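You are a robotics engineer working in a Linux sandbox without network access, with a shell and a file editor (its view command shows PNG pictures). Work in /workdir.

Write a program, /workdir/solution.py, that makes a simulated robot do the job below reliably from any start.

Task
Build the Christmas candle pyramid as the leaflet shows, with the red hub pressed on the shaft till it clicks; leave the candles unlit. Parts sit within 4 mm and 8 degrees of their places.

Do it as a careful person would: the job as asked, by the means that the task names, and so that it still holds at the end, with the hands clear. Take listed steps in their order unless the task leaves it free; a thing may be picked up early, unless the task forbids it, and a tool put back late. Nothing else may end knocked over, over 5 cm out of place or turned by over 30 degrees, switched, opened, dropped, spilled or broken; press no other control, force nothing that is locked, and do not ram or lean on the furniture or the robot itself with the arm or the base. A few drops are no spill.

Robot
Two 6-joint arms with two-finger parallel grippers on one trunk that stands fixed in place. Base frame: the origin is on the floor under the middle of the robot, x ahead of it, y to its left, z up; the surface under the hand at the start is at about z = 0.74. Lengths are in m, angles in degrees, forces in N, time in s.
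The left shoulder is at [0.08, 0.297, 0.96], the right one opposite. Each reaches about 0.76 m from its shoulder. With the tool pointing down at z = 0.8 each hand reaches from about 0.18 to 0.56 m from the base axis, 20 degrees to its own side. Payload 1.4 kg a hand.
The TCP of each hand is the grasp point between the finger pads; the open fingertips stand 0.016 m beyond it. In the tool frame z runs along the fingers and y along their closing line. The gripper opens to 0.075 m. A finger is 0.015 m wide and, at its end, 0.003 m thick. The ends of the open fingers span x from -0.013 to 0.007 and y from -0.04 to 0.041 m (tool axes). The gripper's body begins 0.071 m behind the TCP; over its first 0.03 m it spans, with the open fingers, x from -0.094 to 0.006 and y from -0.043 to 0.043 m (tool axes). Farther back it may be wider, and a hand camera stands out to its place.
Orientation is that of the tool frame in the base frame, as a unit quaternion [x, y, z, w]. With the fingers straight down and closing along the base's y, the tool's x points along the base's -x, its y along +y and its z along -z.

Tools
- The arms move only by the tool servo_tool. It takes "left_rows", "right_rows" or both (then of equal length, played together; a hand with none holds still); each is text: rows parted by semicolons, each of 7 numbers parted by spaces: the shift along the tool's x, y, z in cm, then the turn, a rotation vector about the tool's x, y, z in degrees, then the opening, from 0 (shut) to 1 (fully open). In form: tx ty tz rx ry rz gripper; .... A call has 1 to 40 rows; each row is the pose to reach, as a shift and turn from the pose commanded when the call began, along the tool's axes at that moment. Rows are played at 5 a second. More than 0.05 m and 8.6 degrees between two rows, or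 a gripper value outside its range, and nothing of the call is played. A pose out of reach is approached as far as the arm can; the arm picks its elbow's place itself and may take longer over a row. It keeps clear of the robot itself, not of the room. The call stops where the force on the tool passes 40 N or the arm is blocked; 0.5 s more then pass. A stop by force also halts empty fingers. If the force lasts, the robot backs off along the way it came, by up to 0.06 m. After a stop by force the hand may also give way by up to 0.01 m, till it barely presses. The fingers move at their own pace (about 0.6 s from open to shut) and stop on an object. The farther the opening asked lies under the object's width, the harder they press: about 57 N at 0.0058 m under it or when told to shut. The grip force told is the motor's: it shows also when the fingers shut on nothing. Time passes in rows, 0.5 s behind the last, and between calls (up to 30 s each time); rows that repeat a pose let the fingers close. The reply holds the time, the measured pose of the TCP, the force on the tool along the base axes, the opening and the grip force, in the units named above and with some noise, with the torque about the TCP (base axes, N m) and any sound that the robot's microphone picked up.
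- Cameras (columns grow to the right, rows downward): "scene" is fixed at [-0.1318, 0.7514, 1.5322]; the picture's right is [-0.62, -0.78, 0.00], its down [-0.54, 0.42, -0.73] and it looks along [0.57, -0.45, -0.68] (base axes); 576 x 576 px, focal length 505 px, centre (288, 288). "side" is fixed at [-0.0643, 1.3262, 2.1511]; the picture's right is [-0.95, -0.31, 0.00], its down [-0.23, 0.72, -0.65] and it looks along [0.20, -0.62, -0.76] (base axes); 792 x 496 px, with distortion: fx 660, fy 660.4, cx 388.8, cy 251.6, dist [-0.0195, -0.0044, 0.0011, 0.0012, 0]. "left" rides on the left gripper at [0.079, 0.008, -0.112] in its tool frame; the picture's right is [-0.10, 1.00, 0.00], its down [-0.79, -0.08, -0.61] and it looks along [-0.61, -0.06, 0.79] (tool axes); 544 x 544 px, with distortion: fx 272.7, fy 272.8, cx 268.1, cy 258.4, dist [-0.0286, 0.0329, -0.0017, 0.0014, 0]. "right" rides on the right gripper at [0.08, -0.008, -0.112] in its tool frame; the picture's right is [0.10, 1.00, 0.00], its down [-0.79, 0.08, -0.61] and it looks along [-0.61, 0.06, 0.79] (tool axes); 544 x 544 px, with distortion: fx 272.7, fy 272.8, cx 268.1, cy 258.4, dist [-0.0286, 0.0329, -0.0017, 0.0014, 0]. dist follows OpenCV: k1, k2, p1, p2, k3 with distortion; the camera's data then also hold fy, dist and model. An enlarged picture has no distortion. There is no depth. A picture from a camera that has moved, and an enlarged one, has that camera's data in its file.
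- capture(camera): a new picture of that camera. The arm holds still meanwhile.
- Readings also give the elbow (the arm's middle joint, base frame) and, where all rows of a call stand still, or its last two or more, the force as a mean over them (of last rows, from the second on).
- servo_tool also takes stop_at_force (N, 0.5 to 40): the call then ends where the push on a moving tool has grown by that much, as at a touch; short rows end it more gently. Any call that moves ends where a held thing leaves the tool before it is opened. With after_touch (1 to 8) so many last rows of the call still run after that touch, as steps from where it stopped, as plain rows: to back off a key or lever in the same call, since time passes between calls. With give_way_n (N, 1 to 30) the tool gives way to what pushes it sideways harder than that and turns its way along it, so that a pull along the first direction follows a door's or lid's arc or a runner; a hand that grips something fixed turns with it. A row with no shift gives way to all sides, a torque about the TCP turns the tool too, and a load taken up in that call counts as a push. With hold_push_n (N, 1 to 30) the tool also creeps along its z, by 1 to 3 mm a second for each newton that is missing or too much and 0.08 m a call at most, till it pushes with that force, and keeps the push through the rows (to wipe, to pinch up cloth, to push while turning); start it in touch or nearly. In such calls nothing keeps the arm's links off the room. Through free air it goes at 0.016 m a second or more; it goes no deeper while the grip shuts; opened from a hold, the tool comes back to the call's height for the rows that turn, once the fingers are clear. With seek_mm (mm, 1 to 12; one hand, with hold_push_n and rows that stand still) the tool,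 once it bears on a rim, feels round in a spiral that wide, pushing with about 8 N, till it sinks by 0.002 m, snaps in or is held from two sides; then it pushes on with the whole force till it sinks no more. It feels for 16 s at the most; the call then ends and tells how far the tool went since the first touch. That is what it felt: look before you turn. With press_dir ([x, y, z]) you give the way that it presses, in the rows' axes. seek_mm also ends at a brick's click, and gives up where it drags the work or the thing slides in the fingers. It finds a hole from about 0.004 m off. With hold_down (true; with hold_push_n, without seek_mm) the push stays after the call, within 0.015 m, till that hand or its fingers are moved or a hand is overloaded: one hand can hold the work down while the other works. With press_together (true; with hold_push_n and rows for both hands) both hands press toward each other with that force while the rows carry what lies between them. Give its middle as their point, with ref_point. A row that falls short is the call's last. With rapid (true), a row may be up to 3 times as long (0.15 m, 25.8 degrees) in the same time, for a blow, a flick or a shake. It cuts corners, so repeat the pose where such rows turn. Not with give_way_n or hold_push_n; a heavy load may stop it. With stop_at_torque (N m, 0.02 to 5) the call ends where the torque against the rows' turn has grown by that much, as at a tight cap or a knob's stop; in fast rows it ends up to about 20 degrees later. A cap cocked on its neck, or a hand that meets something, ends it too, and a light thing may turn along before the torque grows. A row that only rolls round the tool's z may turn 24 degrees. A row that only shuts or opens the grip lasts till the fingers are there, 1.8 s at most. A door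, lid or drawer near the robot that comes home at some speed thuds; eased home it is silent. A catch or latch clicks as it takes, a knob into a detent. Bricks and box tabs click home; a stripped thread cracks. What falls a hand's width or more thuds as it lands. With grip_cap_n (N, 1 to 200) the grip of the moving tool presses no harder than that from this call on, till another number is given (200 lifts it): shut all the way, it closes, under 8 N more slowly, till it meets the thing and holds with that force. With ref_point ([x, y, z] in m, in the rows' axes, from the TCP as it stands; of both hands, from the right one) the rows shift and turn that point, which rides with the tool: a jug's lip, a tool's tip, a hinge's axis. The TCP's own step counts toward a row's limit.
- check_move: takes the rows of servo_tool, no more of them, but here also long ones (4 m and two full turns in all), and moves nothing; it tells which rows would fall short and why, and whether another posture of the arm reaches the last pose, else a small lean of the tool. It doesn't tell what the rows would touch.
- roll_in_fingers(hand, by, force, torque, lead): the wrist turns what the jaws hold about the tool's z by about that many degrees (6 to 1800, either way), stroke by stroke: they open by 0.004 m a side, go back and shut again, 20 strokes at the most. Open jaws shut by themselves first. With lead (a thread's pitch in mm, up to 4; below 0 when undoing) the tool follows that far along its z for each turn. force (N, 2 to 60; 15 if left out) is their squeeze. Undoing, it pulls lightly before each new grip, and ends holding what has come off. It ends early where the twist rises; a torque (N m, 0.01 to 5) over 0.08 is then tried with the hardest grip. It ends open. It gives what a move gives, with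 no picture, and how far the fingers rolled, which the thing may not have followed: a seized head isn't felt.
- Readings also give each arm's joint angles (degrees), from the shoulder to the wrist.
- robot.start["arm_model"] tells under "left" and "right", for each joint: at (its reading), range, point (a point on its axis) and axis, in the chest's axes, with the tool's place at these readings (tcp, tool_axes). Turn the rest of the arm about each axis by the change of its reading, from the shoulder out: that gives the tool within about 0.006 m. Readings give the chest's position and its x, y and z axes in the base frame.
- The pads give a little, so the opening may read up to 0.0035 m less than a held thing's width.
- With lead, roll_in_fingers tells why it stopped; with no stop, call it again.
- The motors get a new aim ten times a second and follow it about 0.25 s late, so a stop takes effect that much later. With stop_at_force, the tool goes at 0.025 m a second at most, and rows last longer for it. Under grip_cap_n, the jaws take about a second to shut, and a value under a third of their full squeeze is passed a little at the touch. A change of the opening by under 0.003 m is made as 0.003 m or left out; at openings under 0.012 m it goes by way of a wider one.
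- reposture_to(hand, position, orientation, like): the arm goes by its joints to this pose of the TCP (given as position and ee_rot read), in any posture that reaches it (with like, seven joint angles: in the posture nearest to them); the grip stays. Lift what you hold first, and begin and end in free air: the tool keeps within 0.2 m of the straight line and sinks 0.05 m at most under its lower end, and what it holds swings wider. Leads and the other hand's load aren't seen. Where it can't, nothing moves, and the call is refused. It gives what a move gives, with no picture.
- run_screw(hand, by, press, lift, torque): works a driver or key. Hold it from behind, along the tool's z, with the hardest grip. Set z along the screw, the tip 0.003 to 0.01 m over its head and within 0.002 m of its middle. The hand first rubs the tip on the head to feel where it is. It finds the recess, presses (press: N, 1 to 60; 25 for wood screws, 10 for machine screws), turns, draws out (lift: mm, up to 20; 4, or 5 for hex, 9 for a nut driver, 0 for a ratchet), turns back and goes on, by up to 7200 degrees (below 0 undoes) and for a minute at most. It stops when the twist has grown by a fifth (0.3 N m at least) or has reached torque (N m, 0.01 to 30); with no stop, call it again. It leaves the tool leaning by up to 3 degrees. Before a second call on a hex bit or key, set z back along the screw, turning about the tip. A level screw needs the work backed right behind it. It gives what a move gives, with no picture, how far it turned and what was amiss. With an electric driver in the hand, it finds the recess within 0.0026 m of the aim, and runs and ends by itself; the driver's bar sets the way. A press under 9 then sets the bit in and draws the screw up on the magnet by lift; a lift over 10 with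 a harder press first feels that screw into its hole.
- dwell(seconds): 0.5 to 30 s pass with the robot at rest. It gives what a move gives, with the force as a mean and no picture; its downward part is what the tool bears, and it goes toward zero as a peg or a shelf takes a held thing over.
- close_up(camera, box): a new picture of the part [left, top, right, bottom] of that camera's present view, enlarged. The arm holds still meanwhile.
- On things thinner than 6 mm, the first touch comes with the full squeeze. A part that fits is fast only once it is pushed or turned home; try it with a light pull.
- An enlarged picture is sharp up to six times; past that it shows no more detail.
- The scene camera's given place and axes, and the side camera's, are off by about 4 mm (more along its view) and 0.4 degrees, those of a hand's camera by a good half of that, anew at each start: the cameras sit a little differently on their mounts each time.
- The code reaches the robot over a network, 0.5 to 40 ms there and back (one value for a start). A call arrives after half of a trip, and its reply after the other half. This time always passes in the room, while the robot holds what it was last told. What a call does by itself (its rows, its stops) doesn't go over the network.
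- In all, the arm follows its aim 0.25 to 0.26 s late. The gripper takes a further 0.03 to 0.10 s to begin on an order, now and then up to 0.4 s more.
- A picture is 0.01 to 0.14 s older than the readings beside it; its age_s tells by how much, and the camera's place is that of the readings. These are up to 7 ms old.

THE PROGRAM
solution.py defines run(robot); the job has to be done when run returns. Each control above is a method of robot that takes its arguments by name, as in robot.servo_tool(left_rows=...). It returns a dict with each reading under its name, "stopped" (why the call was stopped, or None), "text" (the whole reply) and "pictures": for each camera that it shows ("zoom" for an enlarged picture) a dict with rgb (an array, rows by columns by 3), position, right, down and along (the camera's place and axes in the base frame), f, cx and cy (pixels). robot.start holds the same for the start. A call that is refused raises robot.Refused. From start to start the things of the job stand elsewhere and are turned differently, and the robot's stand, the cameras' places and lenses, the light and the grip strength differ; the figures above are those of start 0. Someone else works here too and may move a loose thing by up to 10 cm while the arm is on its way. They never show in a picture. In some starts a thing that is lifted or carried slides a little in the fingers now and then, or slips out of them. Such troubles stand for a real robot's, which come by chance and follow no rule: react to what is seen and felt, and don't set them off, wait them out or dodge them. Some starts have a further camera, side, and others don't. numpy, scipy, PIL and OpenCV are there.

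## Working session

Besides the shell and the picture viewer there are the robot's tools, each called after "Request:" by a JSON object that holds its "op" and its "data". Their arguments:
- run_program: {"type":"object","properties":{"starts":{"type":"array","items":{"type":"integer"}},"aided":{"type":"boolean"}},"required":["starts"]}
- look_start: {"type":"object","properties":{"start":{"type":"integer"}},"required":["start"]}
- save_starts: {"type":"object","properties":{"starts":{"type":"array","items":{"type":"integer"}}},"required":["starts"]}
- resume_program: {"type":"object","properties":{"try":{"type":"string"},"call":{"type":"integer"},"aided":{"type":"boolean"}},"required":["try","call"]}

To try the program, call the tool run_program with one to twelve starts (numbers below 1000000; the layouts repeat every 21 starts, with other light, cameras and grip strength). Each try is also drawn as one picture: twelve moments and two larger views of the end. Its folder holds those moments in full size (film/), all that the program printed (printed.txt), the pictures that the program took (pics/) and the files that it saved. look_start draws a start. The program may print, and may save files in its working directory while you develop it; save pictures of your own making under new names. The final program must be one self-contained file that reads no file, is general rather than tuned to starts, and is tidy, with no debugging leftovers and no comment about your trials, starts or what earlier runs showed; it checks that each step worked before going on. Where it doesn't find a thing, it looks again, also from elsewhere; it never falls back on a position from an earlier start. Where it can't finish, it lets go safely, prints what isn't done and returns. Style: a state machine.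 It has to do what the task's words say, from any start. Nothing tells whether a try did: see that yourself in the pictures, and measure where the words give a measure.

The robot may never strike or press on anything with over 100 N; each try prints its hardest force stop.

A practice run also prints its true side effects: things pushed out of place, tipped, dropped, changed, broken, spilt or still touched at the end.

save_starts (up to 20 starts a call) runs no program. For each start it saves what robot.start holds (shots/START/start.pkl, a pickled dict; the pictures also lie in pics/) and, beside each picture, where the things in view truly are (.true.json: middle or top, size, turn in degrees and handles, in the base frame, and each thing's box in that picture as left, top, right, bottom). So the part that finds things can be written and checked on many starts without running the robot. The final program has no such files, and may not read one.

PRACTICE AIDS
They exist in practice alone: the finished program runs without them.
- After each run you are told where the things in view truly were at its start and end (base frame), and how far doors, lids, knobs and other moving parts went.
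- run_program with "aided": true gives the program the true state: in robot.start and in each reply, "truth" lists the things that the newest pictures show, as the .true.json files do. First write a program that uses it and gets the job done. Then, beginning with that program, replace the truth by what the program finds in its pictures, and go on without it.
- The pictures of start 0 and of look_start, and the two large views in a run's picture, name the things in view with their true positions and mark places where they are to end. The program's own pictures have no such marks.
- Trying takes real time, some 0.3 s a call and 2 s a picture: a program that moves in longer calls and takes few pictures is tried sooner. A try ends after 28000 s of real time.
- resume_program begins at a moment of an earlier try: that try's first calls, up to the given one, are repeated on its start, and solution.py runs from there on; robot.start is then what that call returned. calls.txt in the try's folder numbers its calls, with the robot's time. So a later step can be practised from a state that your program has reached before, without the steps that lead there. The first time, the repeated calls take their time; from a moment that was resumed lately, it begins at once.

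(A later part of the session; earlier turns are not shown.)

```bash
cd /workdir && cat src/f_arm* src/g_plan*
```

```text
# ---------------------------------------------------------------------------------------------
# An arm. Its readings are off by some millimetres and degrees, so a Kalman filter learns from
# the hand camera where it stands, and each joint's offset, sag and play.
# ---------------------------------------------------------------------------------------------

FULL_OPENING = 75 * MM
KIT_GUESS = vec(0.53, 0.11, 0.749)
STAND, OFFSET, SAG, PLAY, STRAY, DRIFT = (slice(a, b) for a, b in
                                          ((0, 6), (6, 12), (12, 18), (18, 24), (24, 30), (30, 33)))
ARM_DOUBT = np.concatenate([vec(20, 20, 6) * MM, vec(0.6, 0.8, 2.5) * DEG, vec(0.5, 1.5, 1.5, 2.5, 2.5, 2.5) * DEG,
                            vec(0, 0.15, 0.2, 0.8, 1.0, 0.5) * DEG, vec(0.07, 0.02, 0.02, 0.04, 0.06, 0.06) * DEG,
                            vec(0.06, 0.05, 0.08, 0.12, 0.15, 0.15) * DEG, vec(0.6, 0.6, 0.6) * MM])
SLACK = vec(0.13, 0.1, 0.1, 0.1, 0.1, 0.1) * DEG
STIFFNESS = vec(120, 120, 120, 11, 11, 11)
FRICTION_LAG = vec(0.03, 0.03, 0.1, 0.25, 0.18, 0.18) * DEG
LINK_RADII = vec(42, 45, 48, 42, 40, 40, 40, 46, 41) * MM
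LINK_MARGINS = vec(9, 9, 15, 24, 24, 22, 15, 8, 8) * MM


class Blocked(Exception):
    """A move ended before its goal."""


class Stopped(Blocked):
    """The robot has ended a move, and has given both arms new aims that it doesn't tell."""


class Short(Stopped):
    """The robot has found a pose out of its reach."""


class NoWay(Blocked):
    """A move was not begun, as it would not have been safe."""


def link_balls(root, q):
    """Centres of the balls of LINK_RADII that cover the arm from its shoulder to its wrist."""
    points, axes, _ = arm_frames(root, q)
    shoulder, elbow, knuckle, wrist = (points[..., k, :] for k in (1, 2, 3, 4))
    fore = rz(q[..., 0]) @ ry(q[..., 1] + q[..., 2])
    return np.stack([(shoulder + elbow) / 2, (shoulder + 3 * elbow) / 4, elbow]
                    + [elbow + fore @ (FOREARM * (share, 0, 0.95)) for share in (0.2, 0.4, 0.6, 0.8)]
                    + [knuckle, wrist + axes[..., 4, :] * 0.068], -2)


class Arm:
    """news is the latest of the robot's replies. The place that it gives for the camera differs from
    that of the TCP by a warp of some millimetres; the first is nearer the truth, but rows go by the second.
    Each time that the robot finds it too near the other arm, its shyness grows."""

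    def __init__(self, robot, side, news):
        self.robot, self.side, self.news, self.warp = robot, side, news, np.zeros(3)
        self.root = vec(0.06, 0.3 if side == 'left' else -0.3, 0.96)
        self.anchor = pose(self.root - KIT_GUESS)
        self.state, self.covariance = np.zeros(len(ARM_DOUBT)), np.diag(ARM_DOUBT ** 2)
        self.state[PLAY][0] = SLACK[0]
        self.command = self.read_pose(robot.start)
        self.reading = arm_angles(self.root, self.command)[0]
        self.play, self.shyness = np.zeros(6), 0.0
        self.mount = inv(self.command) @ camera_pose(robot.start['pictures'][side])
        self.lens = robot.start['pictures'][side]
        self.hand = Frame(pose(), None, palm_shape())
        self.camera = Frame(self.mount, self.hand)
        self.stalk = Frame(pose(self.mount[:3, 3]), self.hand, camera_shape())
        self.fingers = [Frame(pose(), self.hand, finger_shape(sign)) for sign in (1, -1)]
        for frame in self.solids():
            frame.blur = 1.5 * MM
        self.grip, self.held, self.gain, self.strain, self.droop, self.clicks = 1.0, None, None, 0.0, np.zeros(3), 0
        self.take_in(robot.start)

    def solids(self):
        return [self.hand, self.stalk] + self.fingers

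    def load(self):
        return self.held and (self.held.shape, self.held.local)

    def read_pose(self, reply):
        return pose(reply[self.side + '_position'], Rotation.from_quat(reply[self.side + '_ee_rot']).as_matrix())

    # ----- from readings to the world and back

    def footing(self, state=None):
        state = self.state if state is None else state
        return shifted(nudged(self.anchor, state[STAND]), state[DRIFT])

    @property
    def stand(self):
        """The robot's base frame."""
        return self.footing() @ pose(-self.root)

    def errors(self, q, play, state):
        points, axes, T = arm_frames(np.zeros(3), q)
        weights = ((points[..., 2, :], 4, 1), (points[..., 3, :], 7, 2), (apply(T, (-0.035, 0, -0.11)), 9, 5))
        torque = sum((np.cross(at[..., None, :] - points, -EZ * weight) * axes).sum(-1) * (np.arange(6) <= last)
                     for at, weight, last in weights)
        return state[OFFSET] + state[STRAY] + state[SAG] * torque - state[PLAY] * play

    def true_pose(self, state):
        q = self.reading + self.errors(self.reading, self.play, state)
        return self.footing(state) @ arm_frames(np.zeros(3), q)[2]

    def angles(self, T):
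        """The true joint angles for hand poses, and the room that is left to the joints' limits."""
        q, room = arm_angles(np.zeros(3), inv(self.footing()) @ T)
        told = q - self.state[OFFSET]
        return q, np.minimum(room, np.minimum(told - JOINT_LOW, JOINT_HIGH - told).min(-1))

    def pose_at(self, q):
        return self.footing() @ arm_frames(np.zeros(3), q)[2]

    def balls_at(self, q):
        return apply(self.footing(), link_balls(np.zeros(3), q))

    @property
    def q(self):
        return self.angles(self.hand.T)[0]

    def moved_to(self, reading):
        step = reading - self.reading
        self.reading, self.play = reading, np.clip(self.play + step / SLACK, -1, 1)
        keep = np.ones(len(self.state))
        keep[STRAY] = np.exp(-np.abs(step) / (4 * DEG) - norm(step) / (40 * DEG))
        keep[DRIFT] = math.exp(-norm(step) / (25 * DEG))
        self.state = self.state * keep
        self.covariance = self.covariance * np.outer(keep, keep) + np.diag((1 - keep ** 2) * ARM_DOUBT ** 2)
        self.hand.local = self.true_pose(self.state)

    def take_in(self, reply):
        self.news.update(reply)
        self.moved_to(arm_angles(self.root - self.warp, self.read_pose(reply))[0])
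        self.width = reply[self.side + '_gripper_width']
        self.force = self.stand[:3, :3] @ reply[self.side + '_contact_force']
        for finger, sign in zip(self.fingers, (1, -1)):
            finger.local = pose((0, sign * self.width / 2, 0))

    def doubt(self):
        """The covariance of the hand's pose. Under strain the arm bends by more than it reads."""
        self.expected = self.true_pose(self.state)
        self.slopes = np.column_stack([gap(self.expected, self.true_pose(self.state + step)) / 1e-5
                                       for step in np.eye(len(self.state)) * 1e-5])
        self.before = self.slopes @ self.covariance @ self.slopes.T + spread(0.15, 0.03) + spread(3, 0.6) * self.strain ** 2
        return self.before

    def forget(self):
        """The tray is loose, and a knock may have shifted it."""
        self.covariance[STAND, STAND] += spread((4, 4, 0), (0, 0, 0.6))

    def learn(self, covariance):
        """Takes in a fit that began with doubt() and has left the hand with this covariance."""
        gain = self.covariance @ self.slopes.T @ np.linalg.inv(self.before)
        self.state = self.state + gain @ gap(self.expected, self.hand.local)
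        self.covariance = self.covariance - gain @ (self.before - covariance) @ gain.T

    # ----- moving

    def send(self, readings):
        """Plays poses, given as the joint readings that they should bring, in calls of 40 rows."""
        poses = arm_frames(self.root - self.warp, np.array(readings))[2]
        for first in range(0, len(poses), 40):
            part = poses[first:first + 40]
            steps = inv(self.command) @ part
            rows = np.column_stack([steps[:, :3, 3] * 100, rotvec(steps[:, :3, :3]) / DEG, np.full(len(steps), self.grip)])
            text = ';'.join(' '.join('%.4f' % value for value in row) for row in rows)
            reply = self.robot.servo_tool(**{self.side + '_rows': text})
            self.command = part[-1]
            self.take_in(reply)
            self.clicks += any(sound in str(reply.get('heard')) for sound in ('snap', 'click'))
            if reply.get('heard'): log('   SOUND', reply['heard'])  # dev
            if reply['stopped'] or 'out of reach' in reply['text']:
                self.command = self.read_pose(reply)
                self.shyness += 6 * MM * ('other arm' in reply['text'])
                raise Stopped(reply['stopped']) if reply['stopped'] else Short('the arm has fallen short')

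    def settle(self):
        """Gives the arm a known aim: the pose that it reads."""
        reply = self.robot.dwell(seconds=0.5)
        position, orientation, like = (list(map(float, reply[self.side + name])) for name in ('_position', '_ee_rot', '_joint angles'))
        with contextlib.suppress(self.robot.Refused):
            after = self.robot.reposture_to(hand=self.side, position=position, orientation=orientation, like=like)
            log('   settle', self.side, gap(self.command, self.read_pose(reply)) / vec(MM, MM, MM, DEG, DEG, DEG), gap(self.read_pose(reply), self.read_pose(after)) / vec(MM, MM, MM, DEG, DEG, DEG), after['time_s'] - reply['time_s'], after['stopped'])
            self.command = self.read_pose(reply)
            self.take_in(after)

    def aim(self):
        return arm_angles(self.root - self.warp, self.command)[0]

    def lead(self, q, force):
        """How far the joints have to be told beyond a posture for the hand to push with a force there."""
        points, axes, T = arm_frames(np.zeros(3), q)
        return (axes * np.cross(T[:3, 3] - points, self.footing()[:3, :3].T @ force)).sum(1) / STIFFNESS

    def follow(self, waypoints, speeds, force=np.zeros(3)):
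        """Goes through true joint angles, each at its speed in metres a row, leading the friction."""
        readings, last, play = [self.aim()], self.q, self.play
        for q, speed in zip(waypoints, np.broadcast_to(speeds, len(waypoints))):
            play = np.clip(play + (q - last) / SLACK, -1, 1)
            self.due = q - self.errors(q, play, self.state)
            goal = self.due + FRICTION_LAG * play + self.lead(q, force)
            start, last = readings[-1], q
            for count in range(1, 400):
                stretch = start + (goal - start) * np.linspace(0, 1, count + 1)[:, None]
                poses = arm_frames(self.root, stretch)[2]
                steps = inv(poses[:-1]) @ poses[1:]
                if max(norm(steps[:, :3, 3]).max() / speed, norm(rotvec(steps[:, :3, :3])).max() / (7.5 * DEG)) <= 1:
                    break
            readings += list(stretch[1:])
        self.send(readings[1:])

    def shortfall(self):
        """By its own readings, how far the hand has stopped from where it was last sent."""
        now, due = self.pose_at(np.array([self.reading, self.due]))
        return due[:3, 3] - now[:3, 3]

    def reach(self, poses):
        """Joint angles for poses that lie no nearer to the joints' limits than is safe, or than the present one."""
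        q, room = self.angles(np.array(poses))
        if room.min() < min(-0.03, self.angles(self.hand.T)[1] - 0.01):
            raise NoWay('out of reach')
        return q

    def line(self, T):
        """Joint angles along the straight way to a pose."""
        step = gap(self.hand.T, T)
        count = 1 + int(max(norm(step[:3]) / (20 * MM), norm(step[3:]) / (7 * DEG)))
        return self.reach([nudged(self.hand.T, step * (k + 1) / count) for k in range(count)])

    def glide(self, T, speed):
        self.follow(self.line(T), speed)

    def creep(self, poses, push=0.0):
        """Goes slowly through poses that lie close together, allowing for the droop, and pushes down."""
        self.follow(self.reach(shifted(np.array(poses), self.droop)), 4 * MM, -EZ * push)

    def hover(self, T):
        """Creeps to a pose in free air and learns how far the soft joints let the hand droop there."""
        for _ in range(3):
            self.creep(self.pose_at(self.line(T)))
            miss = self.shortfall() - self.droop
            log('      hover', miss * 1000, 'droop', self.droop * 1000, 'warp', self.warp * 1000)
            self.droop = np.clip(self.droop + 0.4 * miss, -2.5 * MM, 2.5 * MM)
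            if not 1.6 * MM < norm(miss * (1, 1, 0.6)) < 6 * MM:
                break

        self.grip = float(np.clip(opening / FULL_OPENING, 0, 1))
        self.send([self.aim()] * 2)

    # ----- pictures

    def snap(self, spot=None, radius=None):
        """A picture from the hand, or an enlarged one of what lies within radius of a spot."""
        if spot is None:
            picture = self.robot.capture(camera=self.side)['pictures'][self.side]
        else:
            whole = View(self.lens, self.camera)
            pixel, depth = whole.pixels(spot)
            half = int(np.clip(radius * whole.focal[0] / depth, whole.size[0] / 12 + 1, whole.size.min() / 2 - 1))
            left, top = (int(v) for v in np.clip(whole.distorted(pixel) - half, 0, whole.size - 2 * half))
            box = [left, top, left + 2 * half, top + 2 * half]
            picture = self.robot.close_up(camera=self.side, box=box)['pictures']['zoom']
        seen = camera_pose(picture) @ inv(self.mount)
        self.warp = (seen - self.read_pose(self.news))[:3, 3]
        self.moved_to(arm_angles(self.root, seen)[0])
        return View(picture, self.camera, self.gain)


# ---------------------------------------------------------------------------------------------
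# Planning: clearance from the room, the kit and the other arm; ways between postures.
# ---------------------------------------------------------------------------------------------

ROOM = vec(
    ((-212, -380, -99), (130, 380, -1.5)),     # tray, which a fingertip may just touch
    ((-999, -600, -999), (220, 600, -10.5)),   # table, likewise
    ((-310, -999, -99), (400, -570, 999)),     # armoire
    ((-999, 580, -99), (400, 999, 999)),       # left wall
    ((128, -450, 55), (400, 450, 105)),        # ledge under the leaflets
    ((155, -450, 55), (400, 450, 190)),        # leaflets
    ((170, -999, 190), (400, 999, 999)),
    ((30, -520, 497), (400, 520, 999)),        # shelf
    ((-110, 415, -9), (110, 600, 35)),         # cloths
    ((-230, -560, -9), (100, -392, 28))) * MM
RIMS = np.vstack([np.linspace(*ends, 150) for ends in vec(
    ((-212, -380, -1), (-212, 380, -1)), ((-212, -380, -1), (130, -380, -1)), ((-212, 380, -1), (130, 380, -1)),
    ((128, -450, 55), (128, 450, 55)), ((128, -450, 105), (128, 450, 105)), ((155, -450, 190), (155, 450, 190))) * MM])
TRUNK = vec([(-0.4, -0.44, 0.84), (0.185, 0.44, 0.905)],
            [(0, 0.23, 0.9), (0.135, 0.37, 1.03)], [(0, -0.37, 0.9), (0.135, -0.23, 1.03)])


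def box_distance(points, boxes):
    """From points (..., 3) to the nearest of some boxes, each given by two corners."""
    nearest = np.full(points.shape[:-1], 1.0)
    low, high = points.reshape(-1, 3).min(0) - 0.08, points.reshape(-1, 3).max(0) + 0.08
    for start, end in boxes[(boxes[:, 0] < high).all(1) & (boxes[:, 1] > low).all(1)]:
        out = np.maximum(start - points, points - end)
        nearest = np.minimum(nearest, norm(np.maximum(out, 0)) + np.minimum(out.max(-1), 0))
    return nearest


def hand_distance(arm, points, opening):
    """How far points, given in the tool's axes, lie from the fingers; the body counts as 3 mm larger."""
    folded = points.copy()
    folded[..., 1] = np.abs(points[..., 1]) - opening / 2
    body = np.minimum(arm.hand.shape.distance(points), arm.stalk.shape.distance(points - np.float32(arm.stalk.local[:3, 3])))
    return np.minimum(arm.fingers[0].shape.distance(folded), body - 3 * MM)


def hand_points(arm, opening, which, load=None):
    """The skin or the corners of the hand and its load, in the tool's axes."""
    places = [np.zeros(3), arm.stalk.local[:3, 3], EY * opening / 2, -EY * opening / 2]
    points = [getattr(frame.shape, which) + place for frame, place in zip(arm.solids(), places)]
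    return np.vstack(points + ([apply(load[1], getattr(load[0], which))] if load else []))


def hull(arm, q, opening, load=None):
    """The hand's corners, the arm's balls and their radii in some postures, as the robot itself takes them to be."""
    readings = q - arm.errors(q, 0, arm.state)
    return (apply(arm_frames(arm.root, readings)[2], hand_points(arm, opening, 'corners', load)),
            link_balls(arm.root, readings), LINK_RADII + LINK_MARGINS + arm.shyness)


def arms_apart(a, b):
    """The room between two hulls."""
    def between(points, other):
        return (norm(points[..., None, :] - other[1][..., None, :, :]) - other[2]).min(-1)

    return np.min([(between(a[1], b) - a[2]).min(-1), between(a[0], b).min(-1) - 11 * MM, between(b[0], a).min(-1) - 11 * MM], 0)


class Space:
    """What an arm has to keep clear of. The first of the solids is the tray."""

    def __init__(self, arm, solids, other=None):
        self.arm = arm
        self.other = other and hull(other, other.q, other.width)
        solids = list(solids) + (other.solids() if other else [])
        cloud = np.vstack([apply(solid.T, solid.shape.skin) for solid in solids] + [solids[0].shape.edges[:, :3]])
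        self.cloud = np.float32(cloud[(cloud[:, 2] > 0.5 * MM) | (box_distance(cloud, ROOM[:1]) > 2 * MM)])
        self.coarse = thinned(self.cloud[self.cloud[:, 2] > 30 * MM], 15 * MM)
        self.cloud = np.vstack([self.cloud, np.float32(RIMS)])

    def clearance(self, q, opening, load=None):
        """The least gap in each posture, up to FAR. load is a shape and its pose in the hand."""
        q = np.reshape(q, (-1, 6))
        return np.concatenate([self.gaps(q[k:k + 12], opening, load) for k in range(0, len(q), 12)] + [np.zeros(0)])

    def gaps(self, q, opening, load):
        arm = self.arm
        T, balls = arm.pose_at(q), arm.balls_at(q)
        corners = apply(T, hand_points(arm, opening, 'corners', load))
        furniture = box_distance(corners, ROOM).min(1)
        gaps = [furniture, 5 * furniture, (box_distance(balls, ROOM) - LINK_RADII).min(1),
                box_distance(apply(inv(arm.stand), corners), TRUNK).min(1) - 5 * MM,
                (box_distance(apply(inv(arm.stand), balls[:, 5:]), TRUNK) - LINK_RADII[5:]).min(1)]
        if len(self.coarse):
            squares = (balls ** 2).sum(-1)[..., None] - 2 * balls @ self.coarse.T + (self.coarse ** 2).sum(1)
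            gaps.append((np.sqrt(np.maximum(squares.min(2), 0)) - LINK_RADII).min(1) - 10 * MM)
        if self.other:
            gaps.append(arms_apart(hull(arm, q, opening, load), self.other))
        low, high = corners.min((0, 1)) - FAR, corners.max((0, 1)) + FAR
        near = self.cloud[((self.cloud > low) & (self.cloud < high)).all(1)]
        if len(near):
            gaps.append(hand_distance(arm, apply(np.float32(inv(T)), near), opening).min(1))
            if load:
                gaps.append(load[0].distance(apply(np.float32(inv(T @ load[1])), near)).min(1) - 2 * MM)
        return np.minimum(np.min(gaps, 0), FAR - 3 * MM)

    def way(self, start, goal, opening, load=None):
        """Postures that lead from start to goal, found by growing a tree from each; None if there are none.
        The longer the search takes, the less room it asks for."""
        arm, rng, ends = self.arm, np.random.default_rng(0), np.array([start, goal])
        at_ends = np.minimum(self.clearance(ends, opening, load), 14 * MM) - 1.5 * MM

        def marks(q):
            return apply(arm.pose_at(q), vec((0, 0, 0), (0.09, 0, -0.12), (-0.04, 0, -0.2)))

        def apart(a, b):
            return norm(marks(a) - marks(b)).max(-1) + 0.06 * np.abs(a - b).max(-1)

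        def advance(a, b, margin):
            """b if the straight way to it is free, or else a posture well short of what is in the way."""
            q = a + (b - a) * np.linspace(0, 1, 3 + int(apart(a, b) / (12 * MM)))[:, None]
            need = np.minimum(margin, (at_ends + apart(q[:, None], ends) / 8).min(1))
            for k in range(1, len(q), 6):
                tight = self.clearance(q[k:k + 6], opening, load) < need[k:k + 6]
                if tight.any():
                    return q[int((k + tight.argmax() - 1) * 0.7)]
            return b

        def grow(tree, target, margin):
            branch = tree[apart(np.array([branch[-1] for branch in tree]), target).argmin()]
            reached = advance(branch[-1], target, margin)
            if reached is target or apart(reached, branch[-1]) > 10 * MM:
                tree.append(branch + [reached])
                return tree[-1]
            return branch

        def targets(end):
            """Postures around an end and, in turn, ones that are drawn back from the work."""
            yield end
            for size in itertools.cycle((0.04, 0.1, 0.06, 0.15)):
                T = arm.pose_at(end)
                step = (rng.normal(0, 0.5, 3) * (1, 1, 0) + EZ * rng.random() - T[:3, 2] * rng.random()) * size
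                near = shifted(T, step)
                q = start + (goal - start) * rng.uniform(-0.1, 1.1) + rng.normal(0, 0.2, 6)
                q[1:3] += rng.uniform(-1, 0), rng.uniform(-0.4, 0.7)
                yield from (q for q, room in map(arm.angles, (near, arm.pose_at(q)))
                            if room > 0.02 and not (load and arm.pose_at(q)[0, 3] < min(TABLE_EDGE + 60 * MM, T[0, 3])))

        trees, sources = [[[start]], [[goal]]], [targets(start), targets(goal)]
        for k, margin in enumerate(np.repeat(vec(14, 8, 4, 1.5) * MM, (40, 60, 80, 150))):
            own = grow(trees[k % 2], next(sources[k % 2]), margin)
            other = grow(trees[1 - k % 2], own[-1], margin)
            if other[-1] is own[-1]:
                path = (own + other[-2::-1])[::-1 if k % 2 else 1]
                way = [0]
                while way[-1] < len(path) - 1:
                    way.append(next((i for i in range(len(path) - 1, way[-1] + 1, -1)
                                     if advance(path[way[-1]], path[i], max(margin, 8 * MM)) is path[i]), way[-1] + 1))
                return np.array(path)[way[1:]]
        return None
```

```bash
cd /workdir && for s in 102 86 88 90 84 99; do echo "--- $s"; awk '/^   route snowman/{on=1} /^   route tree/{on=0} on' runs/036_start$s/dev.txt | awk '/^== put/{p=1} p' | grep -E '^   (at|final|facing|examined)|^==' | cut -c1-120 ; done
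```

```text
--- 102
== put call 108 cpu 57
   facing 19.7 3.1 yaw -152
   at [  1.72  -2.36 -17.33] [-0.4  -0.99  1.53] short [-0.21  0.18 -2.95] [-4.83  3.26  0.75]
   at [-0.24 -1.96 -6.56] [-0.19 -0.16  0.01] short [ 0.28 -0.31 -2.2 ] [0.78 0.6  1.21]
   at [0.48 0.06 3.52] [ 0.03 -0.99  1.01] short [ 0.55  0.7  -0.78] [ 0.9  -0.29  0.01]
   at [ 0.2  -0.74  7.04] [-0.04 -0.24 -2.06] short [ 0.89 -1.35  0.14] [-2.17  1.67  4.28]
   facing 13.6 -2.0 yaw -148
   final [-0.25  0.15 -0.31  0.1  -0.03 -3.97] at [-34.84  -0.24  16.3 ]
== verify call 133 cpu 59
== choose call 133 cpu 59
== plan call 133 cpu 59
--- 86
== put call 108 cpu 57
   facing 10.7 6.0 yaw -161
   at [ -1.19  -1.06 -14.53] [-0.61  0.97  1.61] short [-0.93 -0.05 -1.14] [-4.78  2.88  1.43]
   at [-1.04  0.41 -6.31] [0.22 0.06 0.08] short [-0.42  1.32 -1.11] [-4.98  3.19  2.12]
   at [ 0.44 -1.01  4.81] [-0.36  0.01 -0.52] short [ 0.25 -0.62 -0.45] [ 1.78 -1.53 -0.27]
   at [-0.07 -1.19  6.93] [ 0.51 -0.83 -1.26] short [ 0.55 -0.03  0.74] [-1.87  0.54  4.97]
   facing 12.9 1.7 yaw -158
   final [-0.4  -0.04 -0.13 -0.04  0.31 -5.43] at [-34.6   -0.08  16.12]
== verify call 134 cpu 60
== choose call 134 cpu 60
== plan call 134 cpu 60
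--- 88
== put call 104 cpu 55
   facing 9.3 0.9 yaw -179
   at [ -2.1   -0.87 -17.36] [ 0.15  0.1  -0.03] short [-2.71 -1.54 -2.41] [-7.11  4.78 -0.23]
   at [ 1.44  0.24 -4.03] [-0.01  0.01 -0.22] short [1.12 0.49 0.76] [ 1.87 -1.6   1.93]
   at [ 0.2  -0.32  3.63] [-0.65 -0.71  1.46] short [-0.5  -0.15  0.31] [ 4.32 -3.08 -0.53]
   at [ 0.09 -0.2   6.81] [-0.05 -0.12 -0.27] short [ 0.35 -0.9   1.07] [-5.46  3.67  2.31]
   facing 8.3 2.8 yaw -175
   final [ 0.05 -0.61 -0.47  0.2   0.18 -2.21] at [-35.02   0.61  16.47]
== verify call 129 cpu 57
== choose call 129 cpu 57
== plan call 129 cpu 57
--- 90
== put call 98 cpu 55
   facing 22.5 6.3 yaw -151
   at [  1.62  -2.51 -16.78] [-0.44 -1.38  0.22] short [ 0.64 -1.18 -1.46] [-3.51  0.62  1.16]
   at [ 0.23 -2.41 -5.89] [-0.17 -0.42 -0.3 ] short [ 0.68 -0.44 -1.17] [ 2.89 -0.81  0.33]
   at [ 0.3  -1.12 -5.03] [ 0.03 -0.12 -0.15] short [ 0.37 -1.41 -0.65] [ 1.39 -0.2   1.31]
   at [0.33 0.13 4.54] [ 0.17 -0.9   0.15] short [ 0.47 -1.31  0.56] [ 3.01 -1.41 -1.67]
   at [-0.27 -0.11  7.  ] [ 0.19 -0.21 -1.03] short [0.6  0.17 0.46] [-2.36  1.03  6.07]
   facing 12.8 -1.5 yaw -151
   final [-0.69  0.79 -0.22  0.43  0.27 -1.02] at [-34.76  -1.02  16.22]
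== verify call 127 cpu 58
== choose call 127 cpu 58
== plan call 127 cpu 58
--- 84
== put call 115 cpu 57
   facing 6.3 6.0 yaw -132
   at [  1.     1.13 -12.31] [-0.88 -0.21  1.9 ] short [0.12 0.15 2.4 ] [ 6.53 -3.8  -1.38]
   at [-0.09 -0.57 -5.87] [ 0.04 -0.36  0.23] short [-0.34  0.2   0.14] [-1.42  0.7   0.97]
   at [-0.1  -0.48  1.02] [ 0.56 -0.8  -0.52] short [-0.13 -0.93 -1.55] [-0.73 -0.4   1.59]
   at [-0.1  -0.33  6.92] [ 0.1   0.12 -0.61] short [ 0.15 -0.4   0.86] [-3.56  0.8   3.44]
   facing 6.3 -1.4 yaw -131
   final [ 0.07 -0.31 -0.23  0.12  0.09 -0.69] at [-34.81   0.26  16.22]
== verify call 141 cpu 60
== choose call 141 cpu 60
== plan call 141 cpu 60
--- 99
== put call 103 cpu 56
   facing 12.2 0.4 yaw -148
   at [  1.09   1.06 -14.9 ] [ 0.46 -0.32 -2.15] short [-0.58 -0.37 -0.98] [-7.48  4.34 -0.84]
   at [ 0.45  0.04 -4.79] [ 0.03 -0.04 -0.36] short [ 1.19 -0.21  0.84] [ 6.49 -3.73 -1.07]
   at [-0.27 -0.43  3.54] [0.17 0.09 0.13] short [-0.53  0.27 -0.58] [-2.69  1.91 -0.61]
   at [-0.04 -0.36  7.03] [ 0.21 -0.63 -0.21] short [ 0.96 -0.51  0.77] [-4.51  1.91  3.08]
   facing 9.8 -0.5 yaw -150
   final [-0.22  0.14 -0.51  0.5  -0.2  -0.34] at [-34.87  -0.23  16.51]
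== verify call 129 cpu 59
== choose call 129 cpu 59
== plan call 129 cpu 59
```

```bash
cd /workdir && cat src/d_see* | head -330
```

```text
# ---------------------------------------------------------------------------------------------
# Seeing: frames with uncertain poses are fitted so that their shapes' edges lie on the pictures'.
# ---------------------------------------------------------------------------------------------

def spread(shift, turn):
    """A pose's covariance from its deviations in millimetres and degrees, for all axes or each."""
    return np.diag(np.concatenate([np.ones(3) * shift * MM, np.ones(3) * turn * DEG]) ** 2 + 1e-12)


class Frame:
    """A pose within a parent frame, perhaps with a shape."""

    def __init__(self, local, parent=None, shape=None):
        self.local, self.parent, self.shape = np.array(local), parent, shape

    @property
    def T(self):
        return self.local if self.parent is None else self.parent.T @ self.local

    @property
    def middle(self):
        return apply(self.T, self.shape.centre)

    def chain(self):
        return [self] + (self.parent.chain() if self.parent else [])

    def attach(self, parent):
        self.local = self.T if parent is None else inv(parent.T) @ self.T
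        self.parent = parent


def camera_pose(picture):
    u, _, v = np.linalg.svd(np.column_stack([picture['right'], picture['down'], picture['along']]))
    return pose(picture['position'], u @ v)


def log_colour(rgb):
    """Brightness, warmth (red over blue) and hue (purple over green), all as logarithms."""
    return np.log(rgb + np.float32(8)) @ np.float32([(1 / 3, 1, 1), (1 / 3, 0, -2), (1 / 3, -1, 1)])


GREY = 140
CONTRAST = np.float32((1, 1.4, 1.4))
COLOUR_RANGES = np.float32([
    [(2.8, 0.4, 0.04), (5.5, 1.3, 0.42)],        # TEAK
    [(3.4, 0.3, -0.22), (5.6, 1.08, 0.0)],       # PINE
    [(2.8, 0.75, 0.75), (5.2, 2.2, 2.2)],        # RED
    [(2.6, -0.25, -1.6), (4.7, 0.15, -0.7)],     # GREEN
    [(4.2, 0.04, -0.05), (6.0, 0.18, 0.05)],     # WHITE
    [(1.0, 0.0, -0.1), (4.5, 0.2, 0.12)],        # BLACK
    [(1.0, -0.25, -0.12), (5.5, 0.04, 0.06)],    # TRAY
    [(1.0, -1.0, -1.0), (3.9, 2.2, 2.2)],        # HOLE
    [(4.0, 0.0, -0.65), (6.0, 1.3, 0.05)],       # BRASS
    [(3.5, 0.8, -0.25), (5.4, 2.0, 0.35)]])      # ORANGE


def resemblance(logs, stuff, softness=(0.4, 0.14, 0.1)):
    """How well balanced colours suit a stuff, from 0 to 1."""
    ranges = COLOUR_RANGES[stuff]
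    excess = np.maximum(np.maximum(ranges[..., 0, :] - logs, logs - ranges[..., 1, :]), 0)
    return 1 / (1 + excess ** 2 @ np.float32(softness) ** -2)


class View:
    """A picture and the frame of its camera. Pixels here are those of a lens without distortion.
    The gain, once it is known, makes the tray a neutral GREY."""

    def __init__(self, picture, camera, gain=None):
        self.camera, self.gain, self.blinds = camera, gain, []
        self.rgb = np.asarray(picture['rgb'], np.uint8)
        self.size = vec(*self.rgb.shape[1::-1])
        self.focal = vec(picture['f'], picture.get('fy', picture['f']))
        self.middle = vec(picture['cx'], picture['cy'])
        self.dist = picture.get('dist')
        self.levels = [self.rgb]

    def keep(self, blinds):
        """Fixes the camera where it is now, with the solids that are in its way and may move on."""
        self.camera, self.blinds = Frame(self.camera.T), [Frame(solid.T, None, solid.shape) for solid in blinds]
        return self

    def shows(self, points, solids=()):
        shown = self.inside(self.pixels(points)[0], 5)
        for solid in [*self.blinds, *solids]:
            back, margin = inv(solid.T), 2 * MM if solid in self.blinds else -0.2 * MM
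            shown[shown] = ~solid.shape.hides(apply(back, self.camera.T[:3, 3]), apply(back, points[shown]), margin)
        return shown

    def pixels(self, points):
        seen = apply(inv(self.camera.T), points)
        depth = np.maximum(seen[..., 2], 1e-3)
        return seen[..., :2] / depth[..., None] * self.focal + self.middle, depth

    def rays(self, pixels):
        flat = (pixels - self.middle) / self.focal
        return unit(np.concatenate([flat, np.ones(flat.shape[:-1] + (1,))], -1) @ self.camera.T[:3, :3].T)

    def on_level(self, pixels, z):
        rays, eye = self.rays(pixels), self.camera.T[:3, 3]
        return eye + rays * ((z - eye[2]) / np.minimum(rays[..., 2:], -1e-3))

    def inside(self, pixels, border=0):
        return ((pixels > border) & (pixels < self.size - border)).all(-1)

    def distorted(self, pixels):
        if self.dist is None:
            return pixels
        k1, k2, p1, p2, k3 = self.dist
        x, y = np.moveaxis(np.clip((pixels - self.middle) / self.focal, -2, 2), -1, 0)
        r2 = x * x + y * y
        scale = 1 + r2 * (k1 + r2 * (k2 + r2 * k3))
        return np.stack([x * scale + 2 * p1 * x * y + p2 * (r2 + 2 * x * x),
                         y * scale + 2 * p2 * x * y + p1 * (r2 + 2 * y * y)], -1) * self.focal + self.middle

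    def sample(self, pixels, level=0):
        """Colours at a two-dimensional array of pixels, blurred by halving the picture level times."""
        while len(self.levels) <= level:
            self.levels.append(cv2.pyrDown(self.levels[-1]))
        where = ((self.distorted(pixels) - 0.5) / 2 ** level).astype(np.float32)
        colours = cv2.remap(self.levels[level], where, None, cv2.INTER_LINEAR, borderMode=cv2.BORDER_REPLICATE)
        return np.float32(colours) if self.gain is None else colours * self.gain

    def balance(self, tray):
        """Sets the gain from the brighter of the greyish pixels on the tray's top."""
        self.gain = None
        pixels = self.pixels(apply(tray.T, tray.shape.skin[np.abs(tray.shape.skin[:, 2]) < 0.1 * MM]))[0]
        colours = self.sample(pixels[self.inside(pixels, 5)][None])[0]
        logs = log_colour(colours)
        self.gain = GREY / np.median(colours[(norm(logs[:, 1:]) < 0.4) & (logs[:, 0] > np.percentile(logs[:, 0], 40))], 0)
        return self.gain


class Outline:
    """The points of some frames' edges that show in a view."""

    def __init__(self, view, frames, solids, spacing=5.0, most=150):
        self.view = view
        eye = view.camera.T[:3, 3]
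        found = []
        for k, frame in enumerate(frames):
            T = frame.T
            local, tangent, own, other, lottery = frame.shape.outline(apply(inv(T), eye))
            point = apply(T, local)
            pixel, depth = view.pixels(point)
            step = view.pixels(point + tangent @ T[:3, :3].T * frame.shape.spacing * MM)[0] - pixel
            chance = np.where(view.inside(pixel, 5) & (depth > 0.03), norm(step) / spacing, 0)
            limit = most * (3 if frame.shape.radius > 0.1 else 1.5)
            keep = lottery < chance * min(1, limit / max(chance.sum(), 1))
            found.append((local[keep], point[keep], unit(step[keep]), own[keep], other[keep], np.full(keep.sum(), k)))
        local, point, tangent, own, other, owner = (np.concatenate(column) for column in zip(*found))
        shown = np.ones(len(point), bool)
        for solid in [*solids, *view.blinds]:
            back = inv(solid.T)
            mine = owner == (frames.index(solid) if solid in frames else -1)
            for group, margin in ((mine, -0.25 * MM), (~mine, getattr(solid, 'blur', 0.6 * MM))):
                i = np.flatnonzero(group & shown)
                if len(i):
                    shown[i] = ~solid.shape.hides(apply(back, eye), apply(back, point[i]), margin)
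        self.frames = frames
        self.local, self.tangent, self.own, self.other, self.owner = (
            column[shown] for column in (local, tangent, own, other, owner))
        self.normal = self.tangent[:, ::-1] * (-1, 1)
        self.pixel, self.depth = view.pixels(point[shown])

    def __len__(self):
        return len(self.owner)

    def points(self):
        poses = np.array([frame.T for frame in self.frames])[self.owner]
        return np.einsum('pij,pj->pi', poses[:, :3, :3], self.local) + poses[:, :3, 3]

    def weights(self):
        """An edge with the same stuff on both sides often doesn't show, so little hangs on its being found."""
        view, points = self.view, self.points()
        eye, faint = view.camera.T[:3, 3], self.own == self.other
        beside = view.rays(view.pixels(points)[0] + self.normal * (1.2 * MM * view.focal[0] / self.depth)[:, None])
        for k, frame in enumerate(self.frames):
            i = np.flatnonzero((self.owner == k) & (self.other < 0))
            if len(i) and frame.shape.radius < 0.1:
                faint[i] = frame.shape.hides(apply(inv(frame.T), eye), apply(inv(frame.T), eye + beside[i]), 0)
        return np.where(faint, 0.25, 1)

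    def linearise(self, free):
        """How far each point has moved along its normal, and how that changes with the free frames."""
        view, points = self.view, self.points()
        pixel, depth = view.pixels(points)
        scaled = self.normal * view.focal
        slope = np.column_stack([scaled, -(self.normal * (pixel - view.middle)).sum(1)]) / depth[:, None]
        slope = slope @ view.camera.T[:3, :3].T
        jacobian = np.zeros((len(points), 6 * len(free)))
        chains, watcher = [frame.chain() for frame in self.frames], view.camera.chain()
        for k, frame in enumerate(free):
            sign = (np.array([frame in chain for chain in chains], int) - (frame in watcher))[self.owner]
            i = np.flatnonzero(sign)
            if len(i):
                axes = frame.parent.T[:3, :3] if frame.parent else np.eye(3)
                push = slope[i] * sign[i, None]
                jacobian[i, 6 * k:6 * k + 3] = push @ axes
                jacobian[i, 6 * k + 3:6 * k + 6] = np.cross(points[i] - frame.T[:3, 3], push) @ axes
        return ((pixel - self.pixel) * self.normal).sum(1), jacobian

    def measure(self, reach):
        """Finds the three likeliest edges within reach pixels across each point."""
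        level = int(np.clip(math.ceil(math.log2(max(reach, 1) / 14)), 0, 3))
        self.reach, self.stride = reach, 2 ** level
        stride = self.stride
        half = math.ceil(reach / stride) + 3
        line = self.pixel[:, None] + np.arange(-half, half + 1)[:, None] * stride * self.normal[:, None]
        before, middle, after = (self.view.sample(line + k * stride * self.tangent[:, None], level)
                                 for k in (-1.5, 0, 1.5))
        colour = (before + middle + after) / 3
        slope = norm(colour[:, 2:] - colour[:, :-2])
        sideways = norm(after - before)[:, 2:-2] * (2 / 3)
        left, peak, right = slope[:, :-2], slope[:, 1:-1], slope[:, 2:]
        logs = log_colour(colour)
        inner, outer = logs[:, :-4], logs[:, 4:]
        contrast = norm((outer - inner) * CONTRAST)
        score = contrast ** 2 / (contrast ** 2 + 0.15 ** 2) * peak ** 2 / (peak ** 2 + 4 * sideways ** 2 + 25)
        own, other = self.own[:, None], self.other[:, None]
        score *= np.where(own == HOLE, np.clip((outer[..., 0] - inner[..., 0]) / 0.2, 0.1, 1), 1)
        if self.view.gain is not None:
            beyond = resemblance(outer, np.where(other < 0, own, other))
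            shade = np.clip((3.2 - inner[..., 0]) / 0.5, 0, 0.8) * (own == GREEN)
            score *= np.where(own == HOLE, 1, np.maximum(resemblance(inner, own), shade))
            score *= np.where(other >= 0, beyond, 1 - 0.35 * beyond * (own != TRAY))
        score *= (peak > left) & (peak >= right) & self.view.inside(line[:, 2:-2], 2 * stride)
        offset = np.arange(2 - half, half - 1) + (right - left) / np.maximum(2 * (2 * peak - left - right), 1e-6)
        best = np.argsort(-score, 1)[:, :3]
        self.score = np.take_along_axis(score, best, 1)
        self.offset = np.where(self.score > 0, np.take_along_axis(offset, best, 1), 0) * stride


class Fit:
    """Moves the free frames (a dict of each to its covariance) to match the views, pass by pass.
    Each pass looks for edges within its reach, in millimetres."""

    def __init__(self, views, frames, solids, free, reaches=(4, 1.5), most=150):
        self.free, self.rng = list(free), np.random.default_rng(0)
        priors = [frame.local.copy() for frame in self.free]
        self.information = np.zeros((6 * len(free),) * 2)
        for k, frame in enumerate(self.free):
            self.information[6 * k:6 * k + 6, 6 * k:6 * k + 6] = np.linalg.inv(free[frame])
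        self.covariance = np.linalg.inv(self.information)
        for reach in reaches:
            self.outlines = [o for o in (Outline(view, frames, solids, most=most) for view in views) if len(o)]
            if not self.outlines:
                break
            for o in self.outlines:
                o.measure(max(3.0, reach * MM * o.view.focal[0] / np.median(o.depth)))
            self.gather(frames)
            for shares in ((0.5, 0.35, 0.25, 0.18), (0.12, 0.12)):
                moved, jacobian = (np.concatenate(c) for c in zip(*(o.linearise(self.free) for o in self.outlines)))
                wish = np.concatenate([gap(frame.local, prior) for frame, prior in zip(self.free, priors)])
                miss, step = self.offset - moved[:, None], np.zeros(len(wish))
                if reach > 2 and len(shares) > 2:
                    for k in range(0, len(wish), 6):
                        step[k:k + 6] = self.explore(jacobian[:, k:k + 6], miss - (jacobian @ step)[:, None],
                                                     self.information[k:k + 6, k:k + 6], wish[k:k + 6])
                    shares = shares[2:]
                steps, stiffness = self.descend(step[None], slice(None), jacobian, miss, self.information, wish, shares)
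                self.covariance = np.linalg.inv(stiffness[0])
                for frame, step in zip(self.free, steps.reshape(-1, 6)):
                    frame.local = nudged(frame.local, step)
            miss = (miss - (jacobian @ steps[0])[:, None]) / np.maximum(1.2 * self.stride, reach / 4 * self.scale)[:, None]
            self.marks = (self.score * np.exp(-0.5 * miss ** 2)).max(1)
        self.frames, self.weights = frames, np.concatenate([o.weights() for o in self.outlines] + [np.zeros(0)])

    def gather(self, frames):
        """Pools the outlines' measurements. The errors of a shape don't average out over its points."""
        self.offset, self.score, self.owner = (np.concatenate([getattr(o, name) for o in self.outlines])
                                               for name in ('offset', 'score', 'owner'))
        self.reach, self.stride = (np.concatenate([np.full(len(o), getattr(o, name)) for o in self.outlines])
                                   for name in ('reach', 'stride'))
        self.scale = np.concatenate([o.view.focal[0] * MM / o.depth for o in self.outlines])
        worth = np.array([40 if frame.shape.radius > 0.1 else 20 for frame in frames])
        self.crowd = np.maximum(np.bincount(self.owner, minlength=len(frames)) / worth, 1)[self.owner]

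    def likelihood(self, rows, miss, share):
        width = np.maximum(0.8 * self.stride[rows], self.reach[rows] * share)
        return self.score[rows] * np.exp(-0.5 * (miss / width[:, None]) ** 2), width

    def descend(self, steps, rows, jacobian, miss, information, wish, shares):
        """Improves several steps at once, trusting the edges within ever smaller shares of the reach."""
        for share in shares:
            belief, width = self.likelihood(rows, miss - (steps @ jacobian.T)[..., None], share)
            noise = (1.5 * width) ** 2 + (0.3 * self.scale[rows]) ** 2 * self.crowd[rows]
            belief /= (belief.sum(-1, keepdims=True) + 0.08) * noise[:, None]
            stiffness = information + (jacobian.T * belief.sum(-1)[:, None]) @ jacobian
            pull = information @ wish + (belief * miss).sum(-1) @ jacobian
            steps = np.linalg.solve(stiffness, pull[..., None])[..., 0]
        return steps, stiffness

    def explore(self, jacobian, miss, information, wish, count=40):
        """The best step for one frame, among those that begin with a few edges drawn by lot."""
        rows = np.flatnonzero(jacobian.any(1) & (self.score[:, 0] > 0.15))
        if len(rows) < 8:
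            return np.zeros(6)
        rows = rows[::1 + len(rows) // 300]
        jacobian, miss, score = jacobian[rows], miss[rows], self.score[rows]
        point, which = np.divmod(self.rng.choice(score.size, (count, 5), p=score.ravel() / score.sum()), 3)
        slopes = jacobian[point] / self.stride[rows][point, None] / 2
        pull = information @ wish + np.einsum('hpd,hp->hd', slopes, miss[point, which] / self.stride[rows][point] / 2)
        steps = np.linalg.solve(information + np.swapaxes(slopes, 1, 2) @ slopes, pull[..., None])[..., 0]
        steps[0] = self.descend(np.zeros((1, 6)), rows, jacobian, miss, information, wish, (0.5, 0.35))[0]
        steps = self.descend(steps, rows, jacobian, miss, information, wish, (0.25, 0.18, 0.12))[0]
        belief = self.likelihood(rows, miss - (steps @ jacobian.T)[..., None], 0.1)[0].sum(-1)
        strain = np.einsum('hi,ij,hj->h', steps - wish, information, steps - wish)
        return steps[(np.log(belief + 0.08).sum(1) * min(1, 80 / len(rows)) - 6 * np.log1p(strain / 12)).argmax()]

    def support(self, frame=None):
        """The share of the frame's visible edge points that found an edge, and their number."""
        if not self.outlines:
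            return 0.0, 0
        mine = np.ones(len(self.owner), bool) if frame is None else self.owner == self.frames.index(frame)
        return self.weights[mine & (self.marks > 0.25)].sum() / max(self.weights[mine].sum(), 1), mine.sum()

    def spread(self, frame):
        k = 6 * self.free.index(frame)
        return self.covariance[k:k + 6, k:k + 6]
```

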